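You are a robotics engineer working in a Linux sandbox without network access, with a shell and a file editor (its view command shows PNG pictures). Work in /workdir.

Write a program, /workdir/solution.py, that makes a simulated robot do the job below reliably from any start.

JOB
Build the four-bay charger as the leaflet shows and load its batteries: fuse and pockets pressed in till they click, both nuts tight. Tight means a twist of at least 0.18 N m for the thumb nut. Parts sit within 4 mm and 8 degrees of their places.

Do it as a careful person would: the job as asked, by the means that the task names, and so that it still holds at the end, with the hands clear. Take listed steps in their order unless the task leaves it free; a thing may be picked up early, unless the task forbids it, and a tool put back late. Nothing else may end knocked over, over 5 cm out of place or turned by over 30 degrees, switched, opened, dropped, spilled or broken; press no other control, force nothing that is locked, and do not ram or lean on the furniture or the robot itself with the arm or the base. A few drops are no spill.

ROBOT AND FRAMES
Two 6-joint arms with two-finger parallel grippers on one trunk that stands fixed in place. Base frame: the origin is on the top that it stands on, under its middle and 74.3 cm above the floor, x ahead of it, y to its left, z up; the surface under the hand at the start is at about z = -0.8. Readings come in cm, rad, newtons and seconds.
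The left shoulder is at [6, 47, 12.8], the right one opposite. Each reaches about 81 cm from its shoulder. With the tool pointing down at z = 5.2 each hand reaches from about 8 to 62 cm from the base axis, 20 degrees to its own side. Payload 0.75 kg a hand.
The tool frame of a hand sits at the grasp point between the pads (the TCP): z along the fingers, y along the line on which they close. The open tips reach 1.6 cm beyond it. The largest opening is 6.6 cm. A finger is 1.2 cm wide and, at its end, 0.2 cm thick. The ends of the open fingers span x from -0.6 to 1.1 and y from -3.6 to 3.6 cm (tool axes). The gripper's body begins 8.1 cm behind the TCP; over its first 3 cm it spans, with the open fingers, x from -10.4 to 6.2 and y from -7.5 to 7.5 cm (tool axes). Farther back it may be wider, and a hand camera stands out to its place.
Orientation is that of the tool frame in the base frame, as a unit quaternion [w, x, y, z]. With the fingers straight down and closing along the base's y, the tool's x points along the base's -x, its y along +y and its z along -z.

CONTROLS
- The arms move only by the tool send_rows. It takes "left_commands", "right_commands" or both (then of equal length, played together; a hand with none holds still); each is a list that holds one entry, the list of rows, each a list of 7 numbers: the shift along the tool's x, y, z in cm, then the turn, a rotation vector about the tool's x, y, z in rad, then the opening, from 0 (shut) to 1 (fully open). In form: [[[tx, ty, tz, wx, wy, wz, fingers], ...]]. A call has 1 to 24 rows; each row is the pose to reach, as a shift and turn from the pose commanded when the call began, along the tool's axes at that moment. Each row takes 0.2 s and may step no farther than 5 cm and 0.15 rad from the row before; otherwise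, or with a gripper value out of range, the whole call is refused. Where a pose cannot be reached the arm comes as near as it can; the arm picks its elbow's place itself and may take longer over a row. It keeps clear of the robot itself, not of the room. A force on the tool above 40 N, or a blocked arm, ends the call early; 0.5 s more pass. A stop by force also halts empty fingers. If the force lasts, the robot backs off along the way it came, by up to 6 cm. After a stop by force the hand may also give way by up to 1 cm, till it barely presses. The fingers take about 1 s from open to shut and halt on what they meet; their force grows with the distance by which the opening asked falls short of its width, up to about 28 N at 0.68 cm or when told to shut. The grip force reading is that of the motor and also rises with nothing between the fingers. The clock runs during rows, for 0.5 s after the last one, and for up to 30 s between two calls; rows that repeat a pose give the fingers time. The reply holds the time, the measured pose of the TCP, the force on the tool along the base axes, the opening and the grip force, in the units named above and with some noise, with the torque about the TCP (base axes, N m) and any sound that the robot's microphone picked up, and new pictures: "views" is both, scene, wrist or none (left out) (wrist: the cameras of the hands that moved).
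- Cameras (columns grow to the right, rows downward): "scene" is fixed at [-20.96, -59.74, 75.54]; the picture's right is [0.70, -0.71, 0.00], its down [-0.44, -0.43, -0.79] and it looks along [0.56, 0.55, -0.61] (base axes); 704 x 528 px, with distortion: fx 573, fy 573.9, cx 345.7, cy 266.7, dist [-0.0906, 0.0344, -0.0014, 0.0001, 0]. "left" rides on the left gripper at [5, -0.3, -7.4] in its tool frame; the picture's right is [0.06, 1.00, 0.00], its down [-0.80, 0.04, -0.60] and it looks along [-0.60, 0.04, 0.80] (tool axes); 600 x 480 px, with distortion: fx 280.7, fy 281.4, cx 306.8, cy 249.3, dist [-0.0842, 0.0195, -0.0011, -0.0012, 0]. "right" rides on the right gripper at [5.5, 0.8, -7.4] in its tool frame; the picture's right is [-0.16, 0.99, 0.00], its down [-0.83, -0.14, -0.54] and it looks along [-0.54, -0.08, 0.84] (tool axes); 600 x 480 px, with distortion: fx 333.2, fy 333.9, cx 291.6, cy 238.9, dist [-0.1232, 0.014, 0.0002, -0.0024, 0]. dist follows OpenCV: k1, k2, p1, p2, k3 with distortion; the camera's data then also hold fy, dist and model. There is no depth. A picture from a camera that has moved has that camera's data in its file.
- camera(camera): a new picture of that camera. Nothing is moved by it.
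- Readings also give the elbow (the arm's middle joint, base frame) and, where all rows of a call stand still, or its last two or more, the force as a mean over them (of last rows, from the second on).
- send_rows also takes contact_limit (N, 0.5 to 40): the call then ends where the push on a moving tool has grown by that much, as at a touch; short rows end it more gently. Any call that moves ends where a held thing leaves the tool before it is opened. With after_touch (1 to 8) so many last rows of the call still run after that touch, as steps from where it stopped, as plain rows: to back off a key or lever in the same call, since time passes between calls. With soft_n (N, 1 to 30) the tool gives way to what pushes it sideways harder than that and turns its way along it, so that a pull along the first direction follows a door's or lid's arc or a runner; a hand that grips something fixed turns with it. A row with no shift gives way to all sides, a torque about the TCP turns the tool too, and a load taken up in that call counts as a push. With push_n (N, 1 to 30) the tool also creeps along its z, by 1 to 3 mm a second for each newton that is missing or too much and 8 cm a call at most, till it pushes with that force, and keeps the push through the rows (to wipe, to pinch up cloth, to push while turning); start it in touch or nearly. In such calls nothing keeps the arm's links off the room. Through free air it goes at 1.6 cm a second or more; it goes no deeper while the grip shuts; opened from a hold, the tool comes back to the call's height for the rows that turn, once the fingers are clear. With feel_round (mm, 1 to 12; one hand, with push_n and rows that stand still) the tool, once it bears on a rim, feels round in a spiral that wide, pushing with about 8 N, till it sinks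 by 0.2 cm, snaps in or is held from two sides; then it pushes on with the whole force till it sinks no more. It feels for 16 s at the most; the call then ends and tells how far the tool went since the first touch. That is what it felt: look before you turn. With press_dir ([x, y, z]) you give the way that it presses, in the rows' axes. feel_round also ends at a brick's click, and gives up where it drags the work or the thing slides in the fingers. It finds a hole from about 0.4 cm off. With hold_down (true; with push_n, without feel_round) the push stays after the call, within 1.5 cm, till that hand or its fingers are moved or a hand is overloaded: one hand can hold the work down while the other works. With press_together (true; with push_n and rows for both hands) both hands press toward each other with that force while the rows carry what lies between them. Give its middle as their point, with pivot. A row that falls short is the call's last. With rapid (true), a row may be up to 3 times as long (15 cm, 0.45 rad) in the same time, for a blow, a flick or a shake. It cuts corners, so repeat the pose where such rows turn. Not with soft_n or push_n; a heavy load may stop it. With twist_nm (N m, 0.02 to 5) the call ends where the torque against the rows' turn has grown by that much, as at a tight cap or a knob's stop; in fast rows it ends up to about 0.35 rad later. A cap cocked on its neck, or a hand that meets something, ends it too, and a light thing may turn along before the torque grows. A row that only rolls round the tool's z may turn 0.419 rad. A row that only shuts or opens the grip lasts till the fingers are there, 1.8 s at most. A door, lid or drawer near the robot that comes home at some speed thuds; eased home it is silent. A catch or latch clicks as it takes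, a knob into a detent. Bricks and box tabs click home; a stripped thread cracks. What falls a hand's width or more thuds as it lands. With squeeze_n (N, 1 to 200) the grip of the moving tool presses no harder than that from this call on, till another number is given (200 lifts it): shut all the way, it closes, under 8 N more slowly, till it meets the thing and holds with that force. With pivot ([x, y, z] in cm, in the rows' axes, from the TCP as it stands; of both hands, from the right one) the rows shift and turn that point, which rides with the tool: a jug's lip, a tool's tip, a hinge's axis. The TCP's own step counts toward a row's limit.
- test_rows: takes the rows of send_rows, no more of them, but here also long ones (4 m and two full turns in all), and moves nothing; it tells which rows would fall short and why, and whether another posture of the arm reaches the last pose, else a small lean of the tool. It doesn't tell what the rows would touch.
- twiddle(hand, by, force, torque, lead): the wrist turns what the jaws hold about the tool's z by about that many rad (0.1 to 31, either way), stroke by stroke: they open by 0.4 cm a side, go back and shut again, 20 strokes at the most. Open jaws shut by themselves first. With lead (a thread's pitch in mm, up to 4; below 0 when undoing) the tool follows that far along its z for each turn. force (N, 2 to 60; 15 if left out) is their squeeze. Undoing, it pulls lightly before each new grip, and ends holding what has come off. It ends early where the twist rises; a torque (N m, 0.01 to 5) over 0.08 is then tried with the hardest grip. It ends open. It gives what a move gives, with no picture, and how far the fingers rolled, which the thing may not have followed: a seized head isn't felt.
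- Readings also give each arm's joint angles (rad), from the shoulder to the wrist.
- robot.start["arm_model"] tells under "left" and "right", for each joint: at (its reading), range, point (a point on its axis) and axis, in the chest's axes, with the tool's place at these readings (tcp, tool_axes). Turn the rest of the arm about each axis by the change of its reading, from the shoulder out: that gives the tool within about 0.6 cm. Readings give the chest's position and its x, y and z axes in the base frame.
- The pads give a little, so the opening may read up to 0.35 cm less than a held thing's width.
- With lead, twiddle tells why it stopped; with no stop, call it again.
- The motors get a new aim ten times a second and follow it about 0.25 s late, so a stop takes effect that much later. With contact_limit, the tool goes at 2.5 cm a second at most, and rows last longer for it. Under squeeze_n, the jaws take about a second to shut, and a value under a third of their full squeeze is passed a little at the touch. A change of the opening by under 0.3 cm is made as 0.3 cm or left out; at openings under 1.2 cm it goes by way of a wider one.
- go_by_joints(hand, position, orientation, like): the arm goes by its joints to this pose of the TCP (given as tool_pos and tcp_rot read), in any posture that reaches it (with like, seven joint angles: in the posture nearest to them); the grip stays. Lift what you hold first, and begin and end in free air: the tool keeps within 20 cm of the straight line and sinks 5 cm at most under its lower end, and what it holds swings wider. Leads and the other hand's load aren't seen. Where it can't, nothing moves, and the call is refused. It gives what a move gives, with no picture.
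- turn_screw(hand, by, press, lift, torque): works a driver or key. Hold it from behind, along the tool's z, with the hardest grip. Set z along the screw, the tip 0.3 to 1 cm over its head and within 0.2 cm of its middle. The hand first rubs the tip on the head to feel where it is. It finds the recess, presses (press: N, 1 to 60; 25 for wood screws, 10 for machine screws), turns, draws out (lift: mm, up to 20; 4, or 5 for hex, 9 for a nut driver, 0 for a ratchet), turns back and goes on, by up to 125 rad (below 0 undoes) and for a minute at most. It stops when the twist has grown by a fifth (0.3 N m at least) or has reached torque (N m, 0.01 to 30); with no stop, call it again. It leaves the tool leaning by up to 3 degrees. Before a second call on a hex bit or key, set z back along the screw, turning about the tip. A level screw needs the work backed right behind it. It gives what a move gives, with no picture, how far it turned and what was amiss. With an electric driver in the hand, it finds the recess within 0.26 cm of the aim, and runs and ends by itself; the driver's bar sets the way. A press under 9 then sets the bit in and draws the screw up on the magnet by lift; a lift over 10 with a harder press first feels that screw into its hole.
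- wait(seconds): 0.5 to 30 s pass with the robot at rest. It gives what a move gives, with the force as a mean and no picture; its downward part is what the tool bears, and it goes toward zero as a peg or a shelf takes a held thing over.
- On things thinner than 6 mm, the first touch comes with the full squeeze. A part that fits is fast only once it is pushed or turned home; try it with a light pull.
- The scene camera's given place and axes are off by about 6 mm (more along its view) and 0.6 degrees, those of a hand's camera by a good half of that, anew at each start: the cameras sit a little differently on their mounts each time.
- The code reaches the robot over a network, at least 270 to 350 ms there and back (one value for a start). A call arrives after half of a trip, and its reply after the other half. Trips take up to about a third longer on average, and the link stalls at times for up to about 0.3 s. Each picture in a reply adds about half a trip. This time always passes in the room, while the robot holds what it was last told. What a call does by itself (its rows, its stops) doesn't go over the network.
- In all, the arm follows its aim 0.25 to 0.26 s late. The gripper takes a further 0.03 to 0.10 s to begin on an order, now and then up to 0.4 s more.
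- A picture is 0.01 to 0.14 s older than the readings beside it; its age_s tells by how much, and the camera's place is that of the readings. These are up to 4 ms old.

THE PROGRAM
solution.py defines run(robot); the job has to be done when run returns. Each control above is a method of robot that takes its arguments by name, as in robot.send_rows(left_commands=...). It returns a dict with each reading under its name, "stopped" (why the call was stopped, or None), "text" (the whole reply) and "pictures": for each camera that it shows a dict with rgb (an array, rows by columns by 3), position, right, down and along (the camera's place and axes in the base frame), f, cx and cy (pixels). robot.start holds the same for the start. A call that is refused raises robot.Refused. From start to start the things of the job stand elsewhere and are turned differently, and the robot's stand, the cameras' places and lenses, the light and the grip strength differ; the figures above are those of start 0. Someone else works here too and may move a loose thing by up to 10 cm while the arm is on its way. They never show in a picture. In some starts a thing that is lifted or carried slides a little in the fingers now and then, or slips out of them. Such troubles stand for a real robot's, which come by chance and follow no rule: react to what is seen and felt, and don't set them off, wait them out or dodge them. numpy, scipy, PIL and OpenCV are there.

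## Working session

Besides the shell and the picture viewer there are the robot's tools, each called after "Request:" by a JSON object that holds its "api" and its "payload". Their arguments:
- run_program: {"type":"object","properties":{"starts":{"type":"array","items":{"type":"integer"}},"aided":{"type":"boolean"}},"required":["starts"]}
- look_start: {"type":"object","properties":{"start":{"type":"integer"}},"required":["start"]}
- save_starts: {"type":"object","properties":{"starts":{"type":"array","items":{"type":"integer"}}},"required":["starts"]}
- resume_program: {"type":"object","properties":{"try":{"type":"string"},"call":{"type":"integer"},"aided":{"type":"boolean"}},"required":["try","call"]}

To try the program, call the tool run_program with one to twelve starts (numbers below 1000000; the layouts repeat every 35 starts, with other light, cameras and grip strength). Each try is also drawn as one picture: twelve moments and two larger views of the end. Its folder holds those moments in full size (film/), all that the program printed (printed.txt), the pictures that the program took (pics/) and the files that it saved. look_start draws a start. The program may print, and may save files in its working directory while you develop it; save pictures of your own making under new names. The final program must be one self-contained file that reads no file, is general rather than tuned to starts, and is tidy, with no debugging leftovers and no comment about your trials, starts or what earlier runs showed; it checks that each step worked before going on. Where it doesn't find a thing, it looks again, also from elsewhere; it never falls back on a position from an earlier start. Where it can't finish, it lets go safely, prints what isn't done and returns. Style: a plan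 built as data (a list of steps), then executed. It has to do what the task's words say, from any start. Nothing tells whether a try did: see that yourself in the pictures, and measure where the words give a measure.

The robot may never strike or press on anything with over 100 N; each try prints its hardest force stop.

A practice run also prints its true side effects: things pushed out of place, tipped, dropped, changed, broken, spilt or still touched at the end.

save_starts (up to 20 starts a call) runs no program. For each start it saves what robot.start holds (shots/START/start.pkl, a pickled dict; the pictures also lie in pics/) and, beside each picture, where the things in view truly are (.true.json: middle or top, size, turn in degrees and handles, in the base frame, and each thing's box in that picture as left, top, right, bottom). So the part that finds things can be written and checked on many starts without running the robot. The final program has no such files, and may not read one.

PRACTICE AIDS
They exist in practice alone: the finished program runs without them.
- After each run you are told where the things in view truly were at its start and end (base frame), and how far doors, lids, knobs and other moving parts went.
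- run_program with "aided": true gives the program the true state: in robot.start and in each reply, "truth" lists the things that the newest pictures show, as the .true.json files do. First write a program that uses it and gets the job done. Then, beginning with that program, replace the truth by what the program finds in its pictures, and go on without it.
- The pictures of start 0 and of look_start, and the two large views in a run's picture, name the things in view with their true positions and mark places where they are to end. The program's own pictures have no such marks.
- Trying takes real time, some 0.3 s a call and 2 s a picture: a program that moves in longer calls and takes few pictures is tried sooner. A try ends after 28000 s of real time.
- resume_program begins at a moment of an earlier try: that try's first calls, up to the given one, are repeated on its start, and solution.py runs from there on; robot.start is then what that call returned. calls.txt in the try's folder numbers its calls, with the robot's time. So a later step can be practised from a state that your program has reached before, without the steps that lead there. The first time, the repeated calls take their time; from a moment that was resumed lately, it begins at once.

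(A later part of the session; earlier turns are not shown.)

```bash
cd /workdir; cat src/m_work.py src/n_run.py
```

```text
# --------------------------------------------------------------------------
# The plan, and fitting one part
# --------------------------------------------------------------------------

@dataclass(frozen=True)
class Step:
    """One part: its kind, what it goes onto, its seat there, the seat's depth, and how it is made fast."""
    kind: Kind
    base: Kind
    seat: tuple
    depth: float
    fastening: str = "lower"
    approach: float = 2.5    # cm above the rim from which it comes straight down
    which: int = 0           # which one of the bases of that kind
    lean: float = 6.0        # degrees by which it may lean in its seat
    stand: "Step" = None     # where it can be stood for a new grip, if it cannot stand on the bench


PLAN = [
    *(Step(CARD, CHASSIS, (*seat, PLATE), 0.97) for seat in CARD_SEATS),
    Step(SUPPLY, CHASSIS, (*SUPPLY_SEAT, PLATE), 0.76),
    Step(CAPACITOR, CHASSIS, (*CAPACITOR_SEAT, PLATE), 0.89),
    Step(FAN, CHASSIS, (*FAN_SEAT, PLATE), 0.96),
    Step(FUSE, CHASSIS, (*FUSE_SEAT, PLATE), 1.17, "press", stand=Step(FUSE, HOLDER, (0, 0, RACK_FLOOR), 1.0, lean=18)),
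    Step(COVER, CHASSIS, (0, 0, PLATE), 1.3, approach=7.5),
    *(Step(NUT, STUD, (0, 0, 0), 1.3, "screw", 3.8, which) for which in range(len(STUDS))),
    *(Step(POCKET, COVER, (*bay, COVER_TOP - POCKET_FOOT), POCKET_FOOT, "press") for bay in BAYS),
    *(Step(PACK, COVER, (*bay, COVER_TOP - POCKET_FOOT + POCKET_FLOOR), 2.17) for bay in BAYS),
]


class Fitting:
    """Carries out one step of the plan."""

    TRIES = 30
    UPRIGHT = 18 * DEG
    EMPTY = 0.08   # cm between fingers that hold nothing
    TIGHT = 0.3    # N m on a nut; the job's 0.18 and a margin for the friction in the reading
    THREAD = 20    # rad that a nut turns at the least from the stud's tip to its seat
    PLAY = spread((0.1, 0.04, 0.1), (1, 2, 1))      # how a thing may sit in the fingers that have just shut on it
    SLIDE = spread((0.15, 0.01, 0.15), (0.3, 3, 0.3))     # how it may have slid there since the last look
    NUDGE = spread((0.15, 0.15, 0), (0, 0, 0.7))    # how the work may have slid on the bench

    def __init__(self, lookout, step):
        self.lookout, self.world, self.rig, self.step = lookout, lookout.world, lookout.rig, step
        self.base = self.world.present(step.base)[step.which]
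        self.thing = self.move = self.arm = self.watcher = self.doubted = None
        self.shunned, self.clicks, self.work_lost, self.spun = [], self.rig.clicks, False, 0.0
        self.setbacks = self.misses = 0    # in all, and since the thing was last moved

    # ---- where things are

    @property
    def seat(self):
        return self.base.pose @ pose(np.array(self.step.seat) * self.rig.belief.size)

    @property
    def rim(self):
        return self.step.depth * self.rig.belief.size

    @property
    def target(self):
        return self.seat if self.move.final else self.move.target

    @property
    def height(self):
        return self.thing.pose[2, 3] - self.target[2, 3]

    @property
    def foot(self):
        """The middle of the held thing's underside, in the tool's frame."""
        return self.thing.frame.local.value[:3, 3]

    @property
    def heel(self):
        """How far above the seat the highest point of the thing's underside is."""
        shell = self.thing.kind.shell
        return self.thing.body.points(shell[shell[:, 2] < 0.01])[:, 2].max() - self.seat[2, 3]

    @property
    def straight(self):
        return angle(self.thing.pose[:3, 2], Z) < self.step.lean * DEG

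    @property
    def upright(self):
        return angle(self.move.grip[:3, 2], -Z) < self.UPRIGHT

    @property
    def entered(self):
        offset = between(nearest_twin(self.thing, self.seat), self.thing.pose)
        return (norm(offset[:2]) < min(0.2 * self.thing.body.radius, 0.6) and -1 < offset[2] < self.rim - 0.17
                and norm(offset[3:]) < 30 * DEG)

    @property
    def seated(self):
        return norm(between(self.seat, self.thing.pose)[:3]) < 0.3 and self.straight and self.heel < 0.45

    @property
    def work(self):
        return self.world.work if self.base.fitted else self.base

    @property
    def footing(self):
        """The frame by which the work stands on the bench."""
        return (self.world.chassis if self.base.fitted else self.base).frame

    @property
    def loose(self):
        return [thing for thing in self.world.present(self.step.kind) if not thing.fitted]

    @property
    def hemmed_in(self):
        return self.misses > 4 and self.loose and not (self.arm and (self.arm.held or self.entered))

    @property
    def steepest(self):
        """How far the fingers may lean at the seat: a nut is turned, and a started part pressed home, from above."""
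        if self.step.fastening == "screw":
            return 4 * DEG
        return self.UPRIGHT if self.step.fastening == "press" and self.thing and self.entered else STEEPEST

    def above(self, height):
        """The tool's pose at which the held thing is so far above its target."""
        return shifted(self.target, height * Z) @ inverse(self.thing.frame.local.value)

    def opening_at(self, tool):
        """The opening that leaves the fingers most room between the thing and its neighbours."""
        clutter = self.world.clutter(but=self.thing)
        openings = np.minimum(self.move.width + np.array([2.0, 1.6, 1.2, 0.9, 0.7]), FULL_OPENING)
        return max(openings, key=lambda opening: round(min(
            (opening - self.move.width) / 2, clutter.gaps(placed_balls(tool, self.arm.hand_balls(opening))).min()), 1))

    def views(self):
        return [arm.look() for arm in (self.watcher, self.arm) if arm]

    def sees(self, views, thing, leniency=0.0):
        """In how many of the views the thing is found where it should be; the cover's edges are faint."""
        least, fewest = {COVER: (0.33, 25), STUD: (0.55, 10), NUT: (0.42, 12)}.get(thing.kind, (0.42, 25))
        return sum(bool(self.world.sight(view, thing, least - leniency, fewest)) for view in views)

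    def sees_load(self, views, slid=1.0):
        for wider, leniency in ((slid, 0.0), (9, 0.09)):
            self.thing.frame.loosen(wider * self.SLIDE, self.arm.tool.pose @ pose(PINCH))
            if self.sees(views, self.thing, leniency):
                return True
        return False

    def look_at_load(self, views, slid=1.0):
        if not self.sees_load(views, slid):
            raise Trouble("it is not to be seen in the fingers")

    def sees_work(self, views):
        self.work_lost = not self.sees(views[::-1], self.work) and self.step.kind is not COVER
        if self.base.kind is STUD and self.arm.held and not self.work_lost:
            self.sees(views, self.base)
        return not self.work_lost

    def look_at_work(self, views):
        if not self.sees_work(views):
            raise Trouble("the work is not where it was")

    def look_at_both(self, slid=1.0):
        views = self.views()
        self.look_at_work(views)
        self.look_at_load(views, slid)

    def call_watcher(self):
        """Has the other hand look on from the side, from where a thing's height and lean show best."""
        arm, other, seated = self.arm, self.rig.other(self.arm), self.above(0)
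        reserved = [arm.balls(arm.angles_for(tool)) for tool in (arm.tool.pose, seated, seated @ pose(-BACK_OFF * Z))]
        views = self.lookout.look_across(other, self.thing, 1, reserved)
        self.thing.frame.loosen(self.SLIDE, arm.tool.pose @ pose(PINCH))
        self.work_lost &= not self.sees(views, self.work)
        self.watcher = other if self.sees(views, self.thing) else None
        if not self.watcher:
            self.lookout.park(other)
        elif self.step.kind is PACK and not self.world.read_marks(self.thing, views):
            raise Trouble("it is the wrong way round")

    # ---- the parts of a carry

    def grasp(self):
        arm, thing, move = self.arm, self.thing, self.move
        arm.opening = self.opening_at(thing.pose @ move.grip)
        self.lookout.go(arm, arm.angles_for(thing.pose @ move.grip @ pose(-BACK_OFF * Z)))
        views = [arm.look()]
        if not self.sees(views, thing):
            self.world.lose(thing)
            raise Trouble("it is not where it was")
        if self.setbacks and thing.kind.round and not self.entered and not self.world.read_marks(thing, views):
            raise Trouble("it is upside down")
        for neighbour in self.loose:
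            if 0 < norm(neighbour.body.middle - thing.body.middle) < 3.2:
                self.sees(views, neighbour)
        tool = thing.pose @ move.grip
        arm.opening = self.opening_at(tool)
        near = tool @ pose(-0.6 * BACK_OFF * Z)
        arm.glide(near)
        arm.settle(arm.angles_for(near), PINCH, (arm.opening - move.width) / 8)
        arm.glide(tool, 0.5)
        if arm.tool.pose[2, 3] > tool[2, 3] + 0.6:
            raise Trouble("the fingers came down on something")
        self.shut_at(tool)
        self.seize()

    def shut_at(self, tool, tolerance=0.12):
        arm, width = self.arm, self.move.width
        short = arm.tool.pose[2, 3] - tool[2, 3]
        if short > tolerance:
            arm.dip(PINCH, short)
        arm.set_opening(0)
        if abs(arm.width + 0.1 - width) > 0.2 + 0.06 * width:
            arm.set_opening(self.opening_at(tool))
            self.world.lose(self.thing)
            raise Trouble("the fingers did not get hold of it")

    def seize(self):
        """The fingers centre the thing and square it up; along their pads it stays as it was."""
        pinch, grip = self.arm.tool.pose @ pose(PINCH), self.move.grip @ pose(PINCH)
        offset = between(pinch, self.thing.pose @ grip) * (1, 0, 1, 0, 1, 0) + (0, 0, 0, self.move.skew / 2, 0, 0)
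        play = self.PLAY + spread(0, self.move.skew / 2 / DEG)
        self.thing.frame.put(self.arm.tool, pinch @ nudge(offset) @ inverse(grip), play, pinch)
        self.arm.held, self.misses = self.thing, 0

    def lift(self):
        self.arm.glide(shifted(self.arm.tool.pose, 3 * Z), 0.5)
        self.look_at_load(self.views())

    def set_down(self):
        arm = self.arm
        self.lookout.go(arm, arm.angles_for(self.above(3)))
        self.look_at_load(self.views())
        if self.step.kind in (PACK, CARD, FAN):
            self.call_watcher()
        arm.glide(self.above(1.2), 0.5)
        arm.glide(self.above(0), 0.3)
        arm.dip(self.foot, max(self.height, 0) + 0.1)
        if self.height > 0.3:
            arm.dip(self.foot, 0.3)
        if self.height > 0.5:
            raise Trouble("something is in the way where it was to stand")
        self.release(self.rig.belief.table)
        aside = (self.thing.pose - self.target)[:3, 3] * (1, 1, 0)
        self.thing.frame.put(self.rig.belief.table, shifted(self.target, aside), RESTING)

    def insert(self):
        """Lines the thing up over its seat and brings it past the rim."""
        arm, self.spun = self.arm, 0.0
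        self.lookout.go(arm, arm.angles_for(self.above(self.rim + self.step.approach)))
        views = self.views()
        self.sees_work(views)
        seen = self.sees_load(views)
        self.call_watcher()
        if self.work_lost or not (seen or self.watcher):
            raise Trouble("it is not to be seen over its seat")

        def poise():
            return arm.poised(self.above(self.rim), self.foot, 1.0)

        arm.glide(arm.chain.tool(poise()), 0.5)
        arm.settle(poise(), self.foot, 0.08)
        self.look_at_both(0.1)
        arm.settle(poise(), self.foot, 0.04)
        self.pass_rim()
        self.footing.loosen(self.NUDGE)
        self.look_at_both()
        if not (self.entered and (self.straight or self.heel < self.rim - 0.1)):
            raise Trouble("it came down on the rim")

    def pass_rim(self):
        """Goes down, and stirs where the thing catches.  A nut would tip in the fingers if it were pushed hard."""
        sturdy, before = self.base.kind is not STUD, self.height
        self.arm.dip(self.foot, max(before - self.rim, 0) + sturdy * max(0.4, 0.28 * self.rim))
        for stir in (0.08, 0.13, 0.2):
            if self.height > self.rim - (0.2 if sturdy else 0.35):
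                depth, before = np.clip(before - self.height, 0.12, 0.35), self.height
                self.arm.dip(self.foot, depth, stir)
        if sturdy and not self.entered:
            self.arm.feel_round(8)

    def lower(self):
        self.arm.glide(self.above(-0.15), 0.3)
        if self.height > 0.2:
            self.arm.dip(self.foot, 0.4, 0.12)
        if self.height > 0.2:
            self.arm.feel_round(10)
        self.thing.fast = True

    def press(self):
        """Pushes the thing in lightly; with upright fingers, on till it clicks."""
        for force in (10, 19, 30) if self.upright else (12,):
            self.arm.push(force)
            self.thing.fast = self.rig.clicks > self.clicks
            if self.thing.fast:
                break

    def point_at(self, tool):
        self.arm.set_opening(0)
        self.arm.glide(tool, 0.5)
        self.arm.settle(self.arm.angles_for(tool), PINCH, 0.08)

    def insist(self):
        """What did not click has slid in the fingers.  A fuse has a top on which the fingertips can press instead."""
        arm, thing = self.arm, self.thing
        if thing.kind is FUSE:
            top = self.rim + thing.kind.model.high[2] * self.rig.belief.size
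            self.point_at(self.seat @ pose((top + 0.3) * Z, self.move.grip[:3, :3]) @ pose(-PINCH))
            self.press()
            arm.glide(shifted(arm.tool.pose, 3 * Z))
            arm.set_opening(FULL_OPENING / 2)
        if not thing.fast:
            if not self.lookout.study(thing, [shifted(self.seat, self.rim / 2 * Z), thing.pose]):
                self.world.lose(thing)
            raise Trouble("it did not click")

    def regrip(self, roll, point, afresh=False):
        """Takes the nut anew, with the last joint at `roll` and a point of the tool on the nut's axis."""
        arm = self.arm
        arm.set_opening(self.move.width + 1.4)
        if afresh:
            arm.glide(shifted(arm.tool.pose, 2.5 * Z))
        if not arm.aim_known:
            arm.renew_aim()
        arm.roll(roll - arm.joints.true[5], twist_nm=0.25)
        self.footing.loosen(0.5 * self.NUDGE)
        self.sees([arm.look()], self.work)
        angles = np.append(arm.angles_for(shifted(self.seat @ self.move.grip, 0.1 * Z))[:5], roll)
        tool = arm.chain.tool(angles) @ arm.tool.local.value @ pose(-point)
        arm.glide(tool, 0.5)
        self.shut_at(tool, 0.35)

    def tighten(self, roll):
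        """Turns the nut in small steps, past where the pads bite best on its rim; returns the highest twist.
        The hand first goes up, since a fingertip that is caught in the rim feels like a tight nut."""
        arm, pivot, highest = self.arm, PINCH * X, 0.0
        self.regrip(roll, pivot, afresh=True)
        for _ in range(14):
            arm.play([arm.chain.solve(arm.chain.tool(arm.aim) @ pose(pivot) @ turned(0.05 * Z) @ pose(-pivot))])
            highest = max(highest, arm.twist)
            if highest > self.TIGHT or arm.width < self.move.width - 0.3:
                break
        return highest

    def screw(self):
        """Spins the nut down stroke by stroke, and tightens it where it resists."""
        arm, enough = self.arm, self.TIGHT
        self.let_be(self.base.frame)
        self.thing.frame.put(self.base.frame, self.seat, spread((0.03, 0.03, 0.3), 1))
        first, last = arm.free_rolls(arm.joints.true, self.world.clutter(arm, self.thing))
        for _ in range(int(55 / max(last - first, 0.8)) + 8):
            self.regrip(first, 0 * X)
            resisted = arm.roll(last - first, twist_nm=0.12)["stopped"]
            self.spun += arm.joints.true[5] - first
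            if arm.width < self.move.width - 0.5:
                raise Trouble("the fingers slid off it")
            if resisted:
                twist = self.tighten(first)
                self.thing.fast = twist > enough and self.spun > self.THREAD
                if self.thing.fast:
                    break
                enough = max(enough - 0.04 * (twist > 0.15), 0.22)
        self.footing.loosen(self.NUDGE)

    def let_be(self, support):
        """From now on the thing goes with what it stands on."""
        self.thing.frame.attach(support)
        self.arm.held, self.arm.joints.load = None, 0.0

    def release(self, support):
        arm = self.arm
        self.let_be(support)
        arm.relax()
        arm.set_opening(self.opening_at(arm.tool.pose))
        arm.glide(arm.tool.pose @ pose(-BACK_OFF * Z))

    def check(self):
        """A click or a tight thread tells that the thing sits in its seat; else looks, in doubt from several sides."""
        thing, views, felt = self.thing, self.views(), self.seated
        if thing.fast and self.step.fastening != "lower":
            self.sees(views[::-1], self.work)
            thing.frame.put(self.base.frame, nearest_twin(thing, self.seat), spread(0.05, 0.5))
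            thing.fitted = True
            return
        lean = 0.67 * self.step.lean / thing.kind.model.radius
        thing.frame.loosen(spread((0.07, 0.07, 0.2 if self.watcher else 0.07), lean))
        self.look_at_work(views)
        if self.sees(views, thing) < len(views) or thing.fast and not (self.seated and (felt or self.watcher)):
            if not self.lookout.study(thing, [self.seat, thing.pose]):
                self.world.lose(thing)
        thing.fitted = thing.found and thing.fast and self.seated

    # ---- the whole step

    def choose(self):
        """The part that is easiest to bring to the seat, and its next carry; first of all one that could topple."""
        lift, options = self.rim + self.step.approach, []
        loose = sorted(self.loose, key=lambda thing: thing is not self.thing)
        urgent = [thing for thing in loose if self.arm and thing is self.arm.held
                  or norm(thing.body.middle - self.seat[:3, 3]) < thing.body.radius + 3]
        for thing in urgent[:1] or loose:
            started = thing is self.thing and self.entered
            seats = nearest_twin(thing, self.seat)[None] if started else self.seat @ thing.kind.twins
            move = Planner(self.world, thing, self.shunned).plan(seats, lift, self.steepest)
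            if math.isinf(move.cost) and self.setbacks > 1:
                move = Planner(self.world, thing, self.shunned, askew=True).plan(seats, lift, self.steepest)
            options += [(move, thing)] * math.isfinite(move.cost)
            if thing is self.thing and move.cost < Planner.HOPELESS:
                break
        if not options:
            self.doubted = loose[0] if loose and self.setbacks % 3 == 2 else None
            raise Trouble("no grip brings it to its seat" if loose else "it is not to be found")
        self.move, self.thing = min(options, key=lambda option: option[0].cost + 8 * self.world.in_slot(option[1]))
        self.arm = self.move.arm
        if self.move.final:
            twin = inverse(self.move.target) @ self.seat
            self.thing.frame.relabel(twin)
            self.move.grip = inverse(twin) @ self.move.grip

    def carry(self):
        self.watcher = None
        self.choose()
        stand = self.step.stand
        if self.move.cost > Planner.HOPELESS and stand and self.world.present(stand.base) and not self.arm.held:
            Fitting(self.lookout, stand).run()
            self.thing.fast = self.thing.fitted = False
            return
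        if not self.arm.held:
            self.grasp()
            if not (self.move.final and self.entered):
                self.lift()
        if not self.move.final:
            self.set_down()
            return
        if not self.entered:
            self.insert()
        getattr(self, self.step.fastening)()
        self.release(self.base.frame)
        if self.step.fastening == "press" and self.upright and not self.thing.fast:
            self.insist()
        self.check()

    def lay_down(self):
        """Lowers what is held, however it sits in the fingers, till it touches a free part of the bench."""
        arm = self.arm
        if arm.width > self.EMPTY:
            self.lookout.go(arm, arm.angles_for(Planner(self.world, self.thing).lay_by(arm)))
            arm.touch_down()
            self.release(self.rig.belief.table)
        self.let_be(self.rig.belief.table)
        self.world.lose(self.thing)

    def drag(self):
        """Drags a thing that the fingers do not get at into the open."""
        self.misses, self.thing = 0, min(self.loose, key=lambda thing: thing is not self.thing)
        self.arm, tool, way = Planner(self.world, self.thing).drag()
        self.arm.opening = FULL_OPENING / 2
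        self.lookout.go(self.arm, self.arm.angles_for(shifted(tool, BACK_OFF * Z)))
        before = self.thing.body.middle
        if self.sees([self.arm.look()], self.thing, 0.05):
            self.point_at(shifted(tool, self.thing.body.middle - before))
            self.arm.push(4, way)
        self.world.lose(self.thing)
        self.recover()

    def recover(self):
        """Gets the hands clear, and finds again whatever has gone astray."""
        arm, thing, doubted, self.doubted = self.arm, self.doubted or self.thing, self.doubted, None
        if arm:
            self.work_lost |= norm(arm.tool.pose[:3, 3] - self.footing.pose[:3, 3]) < 16
            self.lookout.withdraw(arm, thing)
        if arm and arm.held:
            if doubted or arm.width < self.EMPTY or not (self.sees_load([arm.look()])
                                                         or self.lookout.study(thing, [thing.pose])):
                self.lay_down()
        elif doubted:
            self.world.lose(thing)
        if self.work_lost and self.base.fitted:
            self.lookout.find_work()
        elif self.work_lost:
            self.footing.loosen(SHOVED)
        self.work_lost = False
        if thing and not thing.found or not self.loose:
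            least = max(SURE - 0.03 * self.setbacks, DOUBTFUL - 0.03)
            self.lookout.find(self.step.kind, thing and thing.body.middle, least)

    def run(self):
        """Carries and recovers in turn; each setback makes it trust the map of unknown things a little less."""
        action = self.carry
        for _ in range(self.TRIES):
            self.world.terrain.doubt = min(0.15 * self.setbacks, 1.0)
            try:
                action()
                action = self.drag if self.hemmed_in else self.carry
            except FAULTS as trouble:
                print(f"The {self.step.kind.name}: {trouble}.")
                self.shunned += [self.move] * bool(self.move)
                action, self.setbacks, self.misses = self.recover, self.setbacks + 1, self.misses + 1
            if self.thing and self.thing.fitted:
                return
        raise Trouble(f"the {self.step.kind.name} could not be fitted")

def tidy_up(lookout, fitting):
    """Sets down what a hand still holds, and takes both hands away."""
    for arm in sorted(lookout.rig.arms, key=lambda one: not one.held) * 3:
        try:
            if arm.held:
                fitting.lay_down()
            arm.rise(lookout.world.clutter(arm))
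            lookout.park(arm)
        except FAULTS as trouble:
            print(f"While tidying up: {trouble}.")


def run(robot):
    lookout, fitting, done = Lookout(World(Rig(robot))), None, 0
    try:
        lookout.survey()
        for step in PLAN:
            fitting = Fitting(lookout, step)
            fitting.run()
            done += 1
        print("The charger is built and loaded.")
    except FAULTS as trouble:
        print(f"Stopped: {trouble}.  Not fitted: {', '.join(step.kind.name for step in PLAN[done:])}.")
    tidy_up(lookout, fitting)
```

```bash
cd /workdir; cat src/k_grips.py
```

```text
# --------------------------------------------------------------------------
# Choosing grips, and places to set a thing down for a new grip
# --------------------------------------------------------------------------

BACK_OFF = 5.0         # cm along the fingers from where a thing is looked at to its grip
STEEPEST = 72 * DEG    # how far the fingers may lean from the vertical

# Where the fingertips may pinch: point, closing axis, width, and how unwelcome that grip is.
PINCH_SITES = {
    CARD: [((0, 0, 2.8), X, 0.8, 0), ((0, 0, 3.3), X, 0.8, 0.4), ((0, 0, 0.6), X, 0.7, 2)]
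    + [((x, 0, 0.6), Y, 4.6, 3) for x in (-0.25, 0, 0.25)] + [((0, y, 2.4), X, 0.16, 2) for y in (-1.8, 1.8)]
    + [((x, 0, z), Y, 4.6, 6) for x in (-0.3, 0.3) for z in (2.0, 3.2)] + [((0, y, 2.0), Z, 4.0, 6) for y in (-1, 0, 1)],
    SUPPLY: [((x, 0, 2.1), Y, 4.0, abs(x) / 2) for x in (-2.8, -1.5, 0, 1.5, 2.8)]
    + [((x, 0, 1.7), Z, 3.4, 1) for x in (-2.5, 0, 2.5)],
    FAN: [((0, 0, 2.8), Y, 4.0, 0), ((0, 0, 3.1), X, 1.2, 0.5), ((0, 0, 2.0), X, 1.2, 2)]
    + [((x, 0, 2.0), axis, 4.0, 1.5) for x in (-0.2, 0.2) for axis in (Y, Z)],
    CAPACITOR: [((0, 0, 2.5), X, 2.0, 0), ((0, 0, 1.7), X, 2.0, 1.5), ((0, 0, 1.75), Z, 3.5, 3)],
    FUSE: [((0, y, 2.4), X, 0.84, 1.6 * y ** 2) for y in (-1.0, -0.6, 0, 0.6, 1.0)]
    + [((x, y, 1.69), Z, 3.38, 4 * abs(x)) for x in (-0.3, 0, 0.3) for y in (-0.5, 0.5)]
    + [((x, 0, 2.4), Y, 2.9, 0) for x in (-0.3, 0.3)],
    COVER: [((0, 0, 6.2), Y, 1.23, 0)],
    NUT: [((0, 0, 0.8), X, 2.33, 0), ((0, 0, 1.15), X, 2.33, 1.5), ((0, 0, 0.8), Z, 1.6, 3)],
    POCKET: [((x, 0, 2.2), Y, 2.27, abs(x) / 2) for x in (-2.4, -1.6, -0.8, 0, 0.8, 1.6, 2.4)]
    + [((x, 0, 1.715), Z, 3.43, abs(x) / 8) for x in (-2.0, -1.0, 0, 1.0, 2.0)],
    PACK: [((0, 0, 5.7), Y, 1.46, 0)] + [((0, 0, z), X, 5.9, 4) for z in (2.5, 3.7, 5.0)]
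    + [((x, 0, z), Y, 1.46, 3) for x in (-1.6, 1.6) for z in (1.5, 3.7, 5.7)],
}


@dataclass
class Move:
    """One carry: the arm, the tool's pose in the thing's frame, the width held, and where the thing goes."""
    arm: Arm
    grip: np.ndarray
    width: float
    target: np.ndarray
    cost: float
    final: bool
    skew: float    # rad by which the pads stand askew to the faces that they shut on


class Grips:
    """All the grips on a kind of thing."""

    def __init__(self, kind, size, arm):
        own, found = Clutter([boxes_at(np.eye(4), kind.middles * size, kind.halves * size)]), []
        for point, axis, width, cost in PINCH_SITES[kind]:
            start = X if abs(axis[2]) > 0.9 else -Z
            for closing, pitch in itertools.product((axis, -axis), np.arange(0, 360, 7.5) * DEG):
                along = rot(axis * pitch) @ start
                grip = pose(np.array(point) * size, np.stack([np.cross(closing, along), closing, along], 1))
                found.append((grip @ pose(-PINCH * (kind is not NUT, 1, 1)), width * size, cost))
        found = [(twin @ grip, width, cost) for grip, width, cost in found
                 if own.gaps(placed_balls(grip, arm.hand_balls(width + 0.8))).min() > 0.1
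                 for twin in kind.twins[:6 if kind.round else 1]]
        self.poses, self.widths, self.costs = (np.array(column) for column in zip(*found))
        self.skews = np.zeros(len(found))

    def add(self, poses, widths, skew=0.0):
        """Grips that serve for the first carry alone."""
        self.poses, self.widths = np.concatenate([self.poses, poses]), np.append(self.widths, widths)
        self.costs, self.skews = np.append(self.costs, [np.inf] * len(poses)), np.append(self.skews, [skew] * len(poses))


def stances(kind):
    """The poses, for size 1, in which a thing stands on a floor, each with the slope at which it would tip."""
    found = []
    for turn in FACES_DOWN[:1] if kind is COVER else FACES_DOWN:
        corners = (kind.model.corners - kind.model.middle) @ rot(turn).T
        height = -corners[:, 2].min()
        sole = corners[corners[:, 2] < 0.05 - height, :2]
        found.append((pose(height * Z, rot(turn)) @ pose(-kind.model.middle),
                      max(min(sole.max(0).min(), -sole.min(0).max()) / height, 0.17 * kind.round)))
    return found


class Planner:
    """Finds the next carry that brings a thing toward its seat."""

    HOPELESS = 20

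    def __init__(self, world, thing, shunned=(), askew=False):
        self.world, self.thing, self.arms = world, thing, world.rig.arms
        self.grips = Grips(thing.kind, world.belief.size, self.arms[0])
        self.clutter = world.clutter(but=thing)
        self.beside = Clutter([self.clutter.boxes], terrain=self.clutter.terrain)
        holders = np.array([arm.held is thing for arm in self.arms])
        if holders.any():
            self.grips.add([inverse(thing.frame.local.value)], self.arms[holders.argmax()].width)
            self.taking = np.where(holders[:, None] & np.isinf(self.grips.costs), 0.0, np.inf)
        else:
            sunk = max(world.floor - thing.body.points(thing.kind.model.corners)[:, 2].min(), 0)
            unwelcome = np.append(self.grips.costs, self.add_skewed() if askew else [])
            self.taking = self.costs(shifted(thing.pose, sunk * Z)[None], 3.0)[:, 0] + unwelcome
        for move in shunned:
            self.taking[self.arms.index(move.arm)] += 1.5 * (np.abs(self.grips.poses - move.grip).max((1, 2)) < 0.3)

    def add_skewed(self):
        """Adds grips from above that lean sideways, for a thing that no square grip gets at; returns their costs."""
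        grips, costs = self.grips, []
        steep = np.flatnonzero((self.thing.pose @ grips.poses)[:, 2, 2] < -0.8)
        for skew in np.array([-17, -10, 10, 17]) * DEG:
            lean = pose(PINCH - 0.1 * Z, rot(skew * X)) @ pose(-PINCH)
            grips.add(grips.poses[steep] @ lean, grips.widths[steep] + 0.4 * abs(skew), skew)
            costs += list(grips.costs[steep] + 10 * abs(skew))
        return costs

    def costs(self, places, lift, wanted=None, steepest=STEEPEST):
        """How awkward each grip is for each arm (arm x place x grip); infinite where it cannot be done."""
        tilts = np.arccos(np.clip(-places[:, 2, :3] @ self.grips.poses[:, :3, 2].T, -1, 1))
        costs, daring = np.full((2, *tilts.shape), np.inf), 0.25 * self.world.terrain.doubt
        for number, arm in enumerate(self.arms):
            place, grip = np.nonzero((tilts < steepest) & (True if wanted is None else np.isfinite(wanted[number])))
            at = places[place] @ self.grips.poses[grip]
            angles = arm.chain.solve(np.array([at, at @ pose(-BACK_OFF * Z), shifted(at, lift * Z)]))
            room = arm.chain.room(angles - arm.joints.offset.value).min(0)
            swing = np.abs(angles - angles[0]).max((0, 2))
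            for width in np.unique(self.grips.widths):
                some = np.flatnonzero((room > 0.08) & (swing < 0.6) & (np.abs(angles[0, :, 3]) < 2.0)
                                      & (self.grips.widths[grip] == width))
                hand = arm.hand_balls(min(width + 0.9, FULL_OPENING))
                balls = np.concatenate([placed_balls(at[some], hand), arm.limb_balls(angles[0, some])], 1)
                spare = ((self.clutter.gaps(balls) + 0.05 + daring) / (0.12 + 0.25 * balls[..., 3])).min(1)
                some, spare = some[spare > 1], spare[spare > 1]
                clear = (arm.gaps(angles[1:, some], self.clutter, width + 0.9, loaded=False) > 0.3 - daring).all(0)
                some, spare = some[clear], spare[clear]
                balls = placed_balls(at[some], hand)
                cramping, crowding = self.cramping(balls), 0.3 / np.clip(self.beside.gaps(balls).min(1), 0.25, 1.2)
                costs[number, place[some], grip[some]] = (
                    (tilts[place[some], grip[some]] / (45 * DEG)) ** 2 + 1.5 / np.minimum(spare, 2.4)
                    + 0.1 / np.minimum(room[some], 0.4) + swing[some] + 0.2 * angles[0, some, 3] ** 2
                    + (norm(at[some, :3, 3] - arm.chain.shoulder) / 70) ** 4 + crowding - 0.25
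                    + (cramping if wanted is None else np.where(cramping > 0, np.inf, 0)))
        return costs

    def move(self, totals, places, final=False):
        """The cheapest carry with a grip that the robot will take."""
        while True:
            arm, place, grip = np.unravel_index(np.argmin(totals), totals.shape)
            move = Move(self.arms[arm], self.grips.poses[grip], self.grips.widths[grip], places[place],
                        totals[arm, place, grip], final, self.grips.skews[grip])
            tool = self.thing.pose @ move.grip
            cramped = self.cramping(placed_balls(tool, move.arm.hand_balls(FULL_OPENING))) > 0
            if np.isinf(move.cost) or move.arm.held or not cramped or move.arm.may_reach(tool):
                return move
            totals[arm, :, grip] = self.taking[arm, grip] = np.inf

    def cramping(self, balls):
        """By how much the balls are nearer than 4 cm to the robot's feet."""
        return Clutter.FAR - Clutter([self.world.feet]).gaps(balls + (0, 0, 0, 4 - Clutter.FAR)).min(-1)

    def stopovers(self, count):
        """Random poses in which the thing stands on a free part of the bench, and how unwelcome they are."""
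        kind, size, random = self.thing.kind, self.world.belief.size, self.world.rig.random
        steady = [(pose(where[:3, 3] * size, where[:3, :3]), slope) for where, slope in stances(kind) if slope > 0.16]
        chosen = random.integers(len(steady), size=8 * count)
        floors = np.tile(pose(self.world.floor * Z), (len(chosen), 1, 1))
        floors[:, :2, 3] = random.uniform((8, -36), (52, 50), (len(chosen), 2))
        floors[:, :3, :3] = spins(2, random.uniform(0, 2 * math.pi, len(chosen)))
        places, slopes = floors @ np.array([steady[k][0] for k in chosen]), np.array([steady[k][1] for k in chosen])
        free = self.beside.gaps(placed_balls(places, dots(kind.shell * size))).min(1) > 2.5
        costs = 0.3 / slopes + norm((places - self.thing.pose)[:, :3, 3]) / 80
        return places[free][:count], costs[free][:count]

    def detour(self, onward):
        """The best carry to a stopover; where no grip leads on, it had best stand upright in the middle."""
        places, wobbles = self.stopovers(900)
        setting = self.taking[:, None] + self.costs(places, 3.0, self.taking) + wobbles[:, None]
        remaining = self.HOPELESS + norm(places[:, :2, 3] - (25, 0)) / 5 + 4 * (1 - places[:, 2, 2])
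        useful = np.isfinite(setting).any((0, 2))
        leading_on = (onward[:, None] + self.costs(places[useful], 3.0, onward)).min((0, 2))
        remaining[useful] = np.minimum(remaining[useful], leading_on)
        return self.move(setting + remaining[:, None], places)

    def poses_at(self, points, slant):
        """Random poses of the tool, with the fingertips at the points and the fingers leaning by up to `slant`."""
        bearings, rolls, tilts = self.world.rig.random.uniform(0, (2 * math.pi, 2 * math.pi, slant), points.shape).T
        tools = np.tile(np.eye(4), (len(points), 1, 1))
        tools[:, :3, :3], tools[:, :3, 3] = spins(2, bearings) @ spins(1, math.pi - tilts) @ spins(2, rolls), points
        return tools @ pose(-PINCH)

    def ease(self, arm, tools, ways):
        """How freely the arm gets through the ways from each of the poses; below 0 where it does not."""
        angles = arm.chain.solve(np.array([shifted(tools, way) for way in ways]))
        room = np.minimum(arm.chain.room(angles - arm.joints.offset.value) - 0.08, 2.0 - np.abs(angles[..., 3])).min(0)
        swing = np.abs(angles - angles[0]).max((0, 2))
        gaps = arm.gaps(angles, self.clutter, arm.width * bool(arm.held), loaded=False).min(0)
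        return np.min([room, 0.8 - swing, gaps - 0.2, np.full(len(tools), 0.3)], 0)

    def lay_by(self, arm):
        """The pose from which the held thing can be lowered onto the bench with most room about it."""
        radius = self.thing.body.radius
        places = self.world.rig.random.uniform((10, -36, self.world.floor), (50, 50, self.world.floor), (1500, 3))
        tools = self.poses_at(places + min(1.6 * radius + 1.5, 8.5) * Z, 0)
        room = self.beside.gaps(dots(places) + (0, 0, 0, radius + 5)) - norm(places - self.thing.body.middle) / 15
        return tools[np.argmax(room + 100 * np.minimum(self.ease(arm, tools, (0 * Z, -2 * Z)), 0.1))]

    def drag(self):
        """An arm, the pose of its shut fingers over the thing, and the way along which they drag it into the open."""
        body, ways = self.thing.body, 4 * spins(2, np.arange(0, 360, 15) * DEG) @ X
        shell = body.points(self.thing.kind.shell)
        gaps = self.beside.gaps(dots(shell + np.linspace(0 * ways, ways, 9)[:, :, None]))
        clear = gaps.min((0, 2)) > min(gaps[0].min(), 0.2) - 0.3
        way = ways[np.argmax(gaps[-1].mean(1) + 9 * clear + 0.05 * ways @ unit(28 * X - body.middle))]
        tools = self.poses_at(np.tile((*body.middle[:2], shell[:, 2].max() + 0.7), (600, 1)), 45 * DEG)
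        eases = np.array([self.ease(arm, tools, (BACK_OFF * Z, 0 * Z, way / 2, way)) for arm in self.arms])
        arm, best = np.unravel_index(np.argmax(eases * tools[:, 2, 2] ** 2), eases.shape)
        if not clear.any() or eases[arm, best] < 0:
            raise Trouble("it cannot be dragged into the open")
        return self.arms[arm], tools[best], way

    def plan(self, seats, lift, steepest):
        """The first carry of the best way to one of the seats; failing that, a carry to a more open place."""
        seating = np.where(self.grips.skews, np.inf, 1.5 * self.costs(seats, lift, steepest=steepest))
        best = self.move(self.taking[:, None] + seating, seats, final=True)
        for enough in (9, 14, 16, self.HOPELESS, self.HOPELESS):
            if best.cost > enough and np.isfinite(seating).any() and np.isfinite(self.taking).any():
                best = min(best, self.detour(seating.min(1) + self.grips.costs), key=lambda move: move.cost)
        return best
```

```bash
cd /workdir; cat src/g_arm.py
```

```text
# --------------------------------------------------------------------------
# Moving an arm
# --------------------------------------------------------------------------

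class Trouble(Exception):
    """Something did not go as planned."""


class Refusal(Trouble):
    """The robot did not take a call."""


FAULTS = (Trouble, ArithmeticError, LookupError, ValueError)    # the last three come from searches that find nothing
LEVERS = np.array([50, 50, 35, 22, 22, 12])         # cm that the hand goes for a radian of each joint
HOME = np.array([0.0, -0.5, 1.8, 0.0, 1.5, 0.0])    # the arm drawn in
PINCH = np.array([0.28, 0.0, 1.35])                 # the point between the fingertips, in the tool's frame


def stride(first, second):
    """About how far (cm) the hand goes between two sets of joint angles."""
    return norm((second - first) * LEVERS)


def fingers_at(tool, width):
    return [Body(model, tool @ pose(side * width / 2 * Y)) for side, model in FINGERS.items()]


@dataclass(eq=False)
class View:
    """A hand camera's picture and how its arm stood."""
    picture: Picture
    arm: "Arm"
    angles: np.ndarray
    width: float
    load: float

    def __post_init__(self):
        self.picture.white = table_colour(self) if self.pose[2, 3] > 20 and not self.load else self.arm.white
        self.arm.white = 0.8 * self.arm.white + 0.2 * self.picture.white
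        other = self.arm.rig.other(self.arm)
        self.other_fingers = fingers_at(other.tool.pose, other.width)

    def window(self):
        return Window(self.arm, self.fingers)

    @property
    def pose(self):
        joints = self.arm.joints
        return joints.chain.tool(joints.true_for(self.angles, self.load)) @ self.arm.camera.local.value

    @property
    def fingers(self):
        return self.arm.fingers_seen(self.width)


class Arm:
    GIVE = np.array([0.0, 2.8, 2.6, 9.0, 6.0, 0.0]) * 1e-3    # rad by which a motor yields to 1 N m
    LEAD = np.array([2.4, 3.0, 7.3, 2.5, 3.3, 3.0]) * 1e-3    # rad by which an aim must lead to beat friction
    DRAG = np.array([0.0, 1.6, 0.0, 0.0, 0.0, 0.0]) * 1e-3    # and how much more for each N m borne
    SHAKE = np.array([8, 0, 20, 12, 12, 12]) * 1e-3           # rad of a shake that frees all joints but the shoulder
    WOBBLE = spread(0.04, 0.08)                               # what the model of the arm leaves unexplained
    BERTH = 2.0                                               # cm kept from everything on the way

    def __init__(self, rig, side):
        start, belief = rig.robot.start, rig.belief
        self.rig, self.side = rig, side
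        self.chain = Chain(start["arm_model"][side], np.array(start["chest position"]))
        self.joints = Joints(belief, self.chain)
        self.tool = Frame(belief, self.joints, np.eye(4), self.WOBBLE)
        self.held = None
        self.read(start)
        self.lens = Picture(start["pictures"][side])
        self.white = self.lens.white
        self.mount = inverse(self.chain.tool(self.joints.read)) @ self.lens.read_pose
        self.camera = Frame(belief, self.tool, self.mount, spread((0.35, 0.35, 0.7), 0.4))
        self.opening = self.width
        self.guess_aim()

    # ---- readings

    def stand(self, angles, load):
        moved = stride(angles, self.joints.read)
        if moved > 0.05:
            kept = 0.8 * math.exp(-moved / 15)
            self.tool.local.value = nudge(kept * between(np.eye(4), self.tool.local.value))
            self.rig.belief.forget(self.tool.local, (1 - kept ** 2) * self.WOBBLE, kept)
        self.joints.set(angles, load)

    def refined(self, angles, point, place):
        """The joint angles nearest to the given ones at which a point of the tool is at the place read."""
        return angles + np.linalg.pinv(self.shifts(angles, point)) @ (place - carry(self.chain.tool(angles), point))

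    def read(self, reply):
        angles = np.array(reply[f"{self.side}_joint angles"])[Chain.MOVING] * self.chain.signs
        load = self.held.kind.mass if self.held else 0.0
        self.stand(self.refined(angles, 0 * X, reply[f"{self.side}_tool_pos"]), load)
        self.width = reply[f"{self.side}_grip_width"]
        self.twist = -np.array(reply[f"{self.side}_wrist_torque"]) @ self.tool.pose[:3, 2]

    def guess_aim(self):
        """After a call that stopped or steered by itself, the motors' aim is only known roughly."""
        self.lead, self.trim, self.aim_age = np.zeros(6), np.zeros(6), math.inf
        self.aim = self.aim_for(self.joints.true)

    @property
    def aim_known(self):
        """Rows count from the last aim, so small errors add up from call to call."""
        return self.aim_age < 12

    def aim_for(self, true):
        """The joint angles to ask for, so that the arm comes to rest at `true`."""
        return self.joints.reading_for(true) - self.GIVE * self.chain.torques(true, self.joints.load) + self.trim

    @property
    def friction(self):
        return self.LEAD + self.DRAG * np.abs(self.joints.torques)

    def angles_for(self, tool):
        return self.chain.solve(tool @ inverse(self.tool.local.value))

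    # ---- shape

    def fingers_seen(self, width):
        """The fingers, in the camera's frame."""
        return fingers_at(inverse(self.camera.local.value), width)

    def palm_balls(self):
        return np.vstack([PALM_BALLS, [*carry(self.mount, -Z), 1.9]])

    def hand_balls(self, width):
        finger = FINGER_BALLS + (0, width / 2, 0, 0)
        return np.vstack([finger, finger * (1, -1, 1, 1), self.palm_balls()])

    def limb_balls(self, angles):
        """Balls along the upper arm (4), the forearm (7) and the wrist (2)."""
        elbow, wrist, _, _, tool = self.chain.links(angles)
        shoulder = np.broadcast_to(self.chain.shoulder, elbow.shape)
        middles = np.concatenate([np.linspace(shoulder, elbow, 7, axis=-2)[..., 3:, :],
                                  np.linspace(elbow, wrist, 9, axis=-2)[..., 1:, :],
                                  (wrist + 4.5 * tool[..., :3, 2])[..., None, :]], -2)
        radii = np.array([5.0] * 4 + [3.0] * 3 + [3.8] * 6)[:, None]
        return np.concatenate([middles, np.broadcast_to(radii, (*middles.shape[:-1], 1))], -1)

    def load_balls(self):
        """Points on what the hand holds, in the tool's frame."""
        if not self.held:
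            return np.zeros((0, 4))
        return dots(carry(self.held.frame.local.value, self.held.kind.shell * self.rig.belief.size))

    def balls(self, angles):
        return np.vstack([placed_balls(self.chain.tool(angles), self.hand_balls(self.width)), self.limb_balls(angles)])

    def gaps(self, angles, clutter, width=None, loaded=True):
        """For each set of joint angles, the arm's distance from the clutter and from itself."""
        hand = self.hand_balls(max(self.width, self.opening) if width is None else width)
        moved = placed_balls(self.chain.tool(angles), np.vstack([hand, self.load_balls()]) if loaded else hand)
        limbs = self.limb_balls(angles)
        own = ball_gaps(moved[..., 2 * len(FINGER_BALLS):len(hand), :], limbs[..., :10, :])
        return np.minimum(clutter.gaps(np.concatenate([moved, limbs], -2)).min(-1), own)

    # ---- motion

    def play(self, aims, **options):
        """Sends joint angles as rows; returns the last reply."""
        for first in range(0, len(aims), 24):
            some, origin = aims[first:first + 24], self.chain.tool(self.aim)
            fingers = float(np.clip(self.opening / FULL_OPENING, 0, 1))
            rows = [[*between(origin, tool).tolist(), fingers] for tool in self.chain.tool(np.array(some))]
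            reply = self.rig.call("send_rows", **{f"{self.side}_commands": [rows]}, **options)
            self.aim_age += 1
            for aim in some:
                self.aim, self.lead = aim, np.clip(self.lead + aim - self.aim, -self.friction, self.friction)
            if "out of reach" in reply["text"]:
                self.guess_aim()
                raise Trouble(f"the {self.side} arm does not get there")
            if reply["stopped"] or "push_n" in options:
                self.guess_aim()
                break
        return reply

    def may_reach(self, tool):
        """Asks the robot, which keeps its hands off its own body, whether it would take a pose."""
        origin, goal = self.chain.tool(self.aim), self.chain.tool(self.aim_for(self.angles_for(tool)))
        rows = [[*between(origin, shifted(goal, height * Z)).tolist(), 0.8] for height in (12, -0.4)]
        text = self.rig.call("test_rows", **{f"{self.side}_commands": [rows]})["text"]
        return "the other arm" in text or not re.search(r"no clear posture|\(row 2: the arm would meet", text)

    def rows_along(self, corners, pace):
        """Joint angles, one set for a row, from the present aim through the corners."""
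        aims = [self.aim]
        for corner in corners:
            tools = self.chain.tool(np.linspace(aims[-1], corner, 9))
            steps = 8 * np.array([between(first, second) for first, second in zip(tools, tools[1:])])
            count = int(max(norm(steps[:, :3]).max() / pace, norm(steps[:, 3:]).max() / 0.135)) + 1
            aims += list(np.linspace(aims[-1], corner, count + 1)[1:]) + [corner]
        return aims[1:-1]

    def renew_aim(self):
        """Tells the arm a whole pose again, so that its aim is known."""
        self.guess_aim()
        tool = self.chain.tool(self.aim)
        like = np.insert(self.aim * self.chain.signs, 2, 0.0)
        try:
            reply = self.rig.call("go_by_joints", hand=self.side, position=tool[:3, 3].tolist(), like=like.tolist(),
                                  orientation=np.roll(Rotation.from_matrix(tool[:3, :3]).as_quat(), 1).tolist())
            self.aim_age = math.inf if reply["stopped"] else 0
        except Refusal:
            pass

    def route(self, goal, clutter):
        """Corners of a clear way to the goal, from a roadmap whose edges are checked when needed."""
        ends, random = np.array([self.joints.true, goal]), self.rig.random
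        allowed = self.gaps(ends, clutter) - 0.15

        def clear(angles):
            needed = np.minimum(self.BERTH, (allowed + 0.08 * stride(angles[:, None], ends)).min(1))
            return self.gaps(angles, clutter) >= needed

        def passable(first, second):
            line = np.linspace(first, second, int(stride(first, second) / 1.5) + 3)
            return clear(line[1::4]).all() and clear(line).all()

        if passable(*ends):
            return [goal]
        for count, scatter in ((40, 1.0), (100, 6.0), (200, 14.0)):
            shares = np.clip(random.uniform(-0.4, 1.4, (count, 1)), 0, 1)
            tools = self.chain.tool(ends[0] + shares * (ends[1] - ends[0]))
            lifts = random.uniform(0.05, 1, (count, 1))
            tools[:, :3, 3] += lifts * (22 * Z + scatter * random.normal(size=(count, 3)))
            nodes = self.chain.solve(tools)
            nodes[::3, 3:] = (ends[0] + shares * (ends[1] - ends[0]))[::3, 3:]
            nodes[1::3, 3:5] += random.random((len(nodes[1::3]), 1)) * ((0, 1.3) - nodes[1::3, 3:5])
            nodes[::4, 1:3] += random.random((len(nodes[::4]), 1)) * (HOME[1:3] - nodes[::4, 1:3])
            nodes = np.clip(nodes, self.chain.low + 0.05, self.chain.high - 0.05)
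            nodes = np.vstack([ends, nodes[clear(nodes)]])
            lengths, checked = stride(nodes[:, None], nodes) + 3, set()
            for _ in range(150):
                before = dijkstra(lengths, indices=1, return_predecessors=True)[1]
                if before[0] < 0:
                    break
                way = [0]
                while way[-1] != 1:
                    way.append(before[way[-1]])
                for edge in zip(way, way[1:]):
                    if edge not in checked and not passable(*nodes[list(edge)]):
                        lengths[edge] = lengths[edge[::-1]] = 0
                        lengths[[node for node in edge if node > 1]] *= 1.15
                        break
                    checked.add(edge)
                else:
                    return list(nodes[way[1:]])
        raise Trouble(f"the {self.side} arm finds no clear way")

    def travel(self, goal, clutter):
        """Goes round the clutter to the given joint angles."""
        self.trim = np.zeros(6)
        for corner in self.route(goal, clutter):
            if not self.aim_known and self.gaps(self.joints.true, clutter) > 1.5:
                self.renew_aim()
            rows = self.rows_along([self.aim_for(corner)], 2.5 if self.held else 3.5)
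            eased = rows[:-1] + [0.3 * ([self.aim] + rows)[-2] + 0.7 * rows[-1], rows[-1]]
            reply = self.play(eased)
            if reply["stopped"] or stride(self.joints.true, corner) > 5:
                self.guess_aim()
                raise Trouble(f"the {self.side} arm was held up on its way ({reply['stopped']})")

    def glide(self, tool, pace=1.0, **options):
        """Moves the tool straight to a pose, leading each joint by what its friction takes."""
        here = self.tool.pose
        step = between(here, tool)
        count = int(max(norm(step[:3]) / pace, norm(step[3:]) / 0.08)) + 1
        course = self.angles_for(np.array([here @ nudge(step * k / count) for k in range(count + 1)]))
        course = np.clip(np.unwrap(course, axis=0), self.chain.low - 0.02, self.chain.high + 0.02)
        lead, aims = self.lead, []
        for before, angles in zip(course, course[1:]):
            lead = np.where(np.abs(angles - course[0]) > 1e-3, np.sign(angles - before) * self.friction, lead)
            aims.append(self.aim_for(angles) + lead)
        return self.play(self.rows_along(aims[:1], 4.0) + aims[1:], **options)

    def rise(self, clutter):
        """Goes up, or back along the fingers, as far as that is clear and within reach."""
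        here = self.tool.pose
        ways = [unit(Z - lean * here[:3, 2]) * far for far in (6, 3) for lean in ((0, 1) if self.held else (9, 1, 0))]
        for way in ways if here[2, 3] < 20 else ():
            course = self.angles_for(np.array([shifted(here, way * share) for share in np.linspace(0, 1, 7)]))
            gaps = self.gaps(course, clutter, loaded=False)
            if self.chain.room(course).min() > 0 and gaps.min() > min(gaps[0] - 0.1, 0.5):
                self.glide(shifted(here, way), 0.7)
                return

    def shifts(self, angles, point):
        """How a point of the tool moves in the base frame with each joint: 3 x 6."""
        return self.chain.tool(angles)[:3, :3] @ (adjoint(pose(-point)) @ self.chain.jacobian(angles))[:3]

    def poised(self, tool, point, height):
        """The joint angles from which the shoulder alone lowers the point by `height` and the tool into its pose."""
        angles = self.angles_for(tool)
        angles[1] += height / self.shifts(angles, point)[2, 1]
        return angles

    def astray(self, goal, point):
        """By how much (cm) the point would pass beside its goal if the shoulder alone went on."""
        shifts, miss = self.shifts(goal, point), goal - self.joints.true
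        way = shifts @ miss
        twist = (self.chain.axes(goal)[1].T @ miss)[2]
        return math.hypot(norm(way - shifts[:, 1] * way[2] / shifts[2, 1]), 2 * twist)

    def settle(self, goal, point, tolerance):
        """Lets the joints swing out about the goal, where friction would hold them short of it."""
        for count in range(10):
            if self.astray(goal, point) < tolerance * (1 + 0.1 * count):
                break
            aim = self.aim_for(goal)
            self.play([aim - share * self.SHAKE for share in (1, -0.8, 0.64, -0.5, 0.4, -0.3, 0.2, -0.1, 0)])
            self.trim += (goal - self.joints.true) * (self.SHAKE > 0) / (1.5 + 0.5 * count)

    def dip(self, point, depth, stir=0.0):
        """Lowers the point by the shoulder alone, which keeps it in line; the wrist may stir it round meanwhile."""
        shifts = self.shifts(self.joints.true, point)
        shares = np.linspace(0, 1, 24 if stir else int(depth / 0.25) + 2)[:, None]
        aims = self.aim + (self.friction[1] - self.lead[1] - shares * depth / shifts[2, 1]) * np.eye(6)[1]
        if stir:
            swings = (stir / norm(shifts[:, 3:5].T) + self.LEAD[3:5]) * 2 * np.sqrt(shares * (1 - shares))
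            aims[:, 3:5] += swings * np.cos(8 * math.pi * shares + (0, QUARTER))
        self.play(list(aims))

    def touch_down(self):
        """Goes down in small steps till something bears the tool."""
        heights = [math.inf, math.inf, self.tool.pose[2, 3]]
        while heights[-1] < heights[-3] - 0.4:
            self.dip(PINCH, 0.4)
            heights.append(self.tool.pose[2, 3])

    def roll(self, turn, **options):
        """Turns the last joint alone."""
        shares = np.linspace(0, 1, int(abs(turn) / 0.25) + 2)[1:, None]
        return self.play(list(self.aim + shares * turn * np.eye(6)[5]), **options)

    def free_rolls(self, angles, clutter):
        """The ends of the widest range, up to half a turn, through which the last joint can turn there."""
        rolled = np.tile(angles, (31, 1))
        rolled[:, 5] = np.linspace(self.chain.low[5] + 0.15, self.chain.high[5] - 0.15, len(rolled))
        gaps = clutter.gaps(placed_balls(self.chain.tool(rolled), self.palm_balls())).min(1)
        runs, _ = ndimage.label(gaps > gaps.max() - 1.5)
        first, last = rolled[runs == np.bincount(runs)[1:].argmax() + 1, 5][[0, -1]]
        spare = max(last - first - 3.0, 0) / 2
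        return first + spare, last - spare

    def bear(self, force, aims, **options):
        """Creeps straight down till the tool presses with that force, then relaxes."""
        self.play(list(aims), push_n=force, press_dir=(-self.tool.pose[2, :3]).tolist(), **options)
        self.renew_aim()

    def feel_round(self, force):
        self.bear(force, [self.aim] * 6, feel_round=3)

    def push(self, force, way=0 * X):
        """Presses, and may go a way meanwhile.  The rows make up for the joints' give, which would shove sideways."""
        rises = self.shifts(self.joints.true, PINCH)[2]
        give = -self.GIVE * rises * force / 100
        braced = shifted(self.chain.tool(self.aim + give), -rises @ give * Z)
        onward = self.chain.solve(np.array([shifted(braced, part) for part in np.linspace(0, way, 2 + int(3 * norm(way)))]))
        self.bear(force, [*np.linspace(self.aim, onward[0], 5)[1:], *onward])

    def relax(self):
        """Aims at where the arm is, so that it presses on nothing."""
        self.play([self.aim_for(self.joints.true)])
        self.lead = np.zeros(6)

    def set_opening(self, opening):
        """Moves the fingers.  Their jolt frees the joints, which would creep on if they were still led."""
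        if stride(0, self.lead) > 0.3:
            self.play([self.aim - self.lead])
        self.opening = opening
        self.play([self.aim] * 2)

    def look(self):
        picture = Picture(self.rig.call("camera", camera=self.side)["pictures"][self.side])
        self.stand(self.refined(self.joints.read, self.mount[:3, 3], picture.read_pose[:3, 3]), self.joints.load)
        return View(picture, self, self.joints.read, self.width, self.joints.load)


class Rig:
    """The robot's two arms and the filter that they share."""

    def __init__(self, robot):
        self.robot, self.belief, self.random = robot, Belief(), np.random.default_rng(0)
        self.arms, self.clicks = [Arm(self, side) for side in ("left", "right")], 0

    def call(self, control, **arguments):
        try:
            reply = getattr(self.robot, control)(**arguments)
        except self.robot.Refused as refusal:
            raise Refusal(f"{control} was refused ({refusal})") from refusal
        self.clicks += bool(re.search(r"heard:.*(click|snap)", reply.get("text", "")))
        widths = [arm.width for arm in self.arms]
        for arm in self.arms:
            if f"{arm.side}_joint angles" in reply:
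                arm.read(reply)
        if any(arm.held and arm.width < before - 0.3 for arm, before in zip(self.arms, widths)):
            for arm in self.arms:
                arm.guess_aim()
            raise Trouble("it slipped in the fingers")
        return reply

    @property
    def free_arms(self):
        return [arm for arm in self.arms if not arm.held]

    def other(self, arm):
        return self.arms[arm is self.arms[0]]
```

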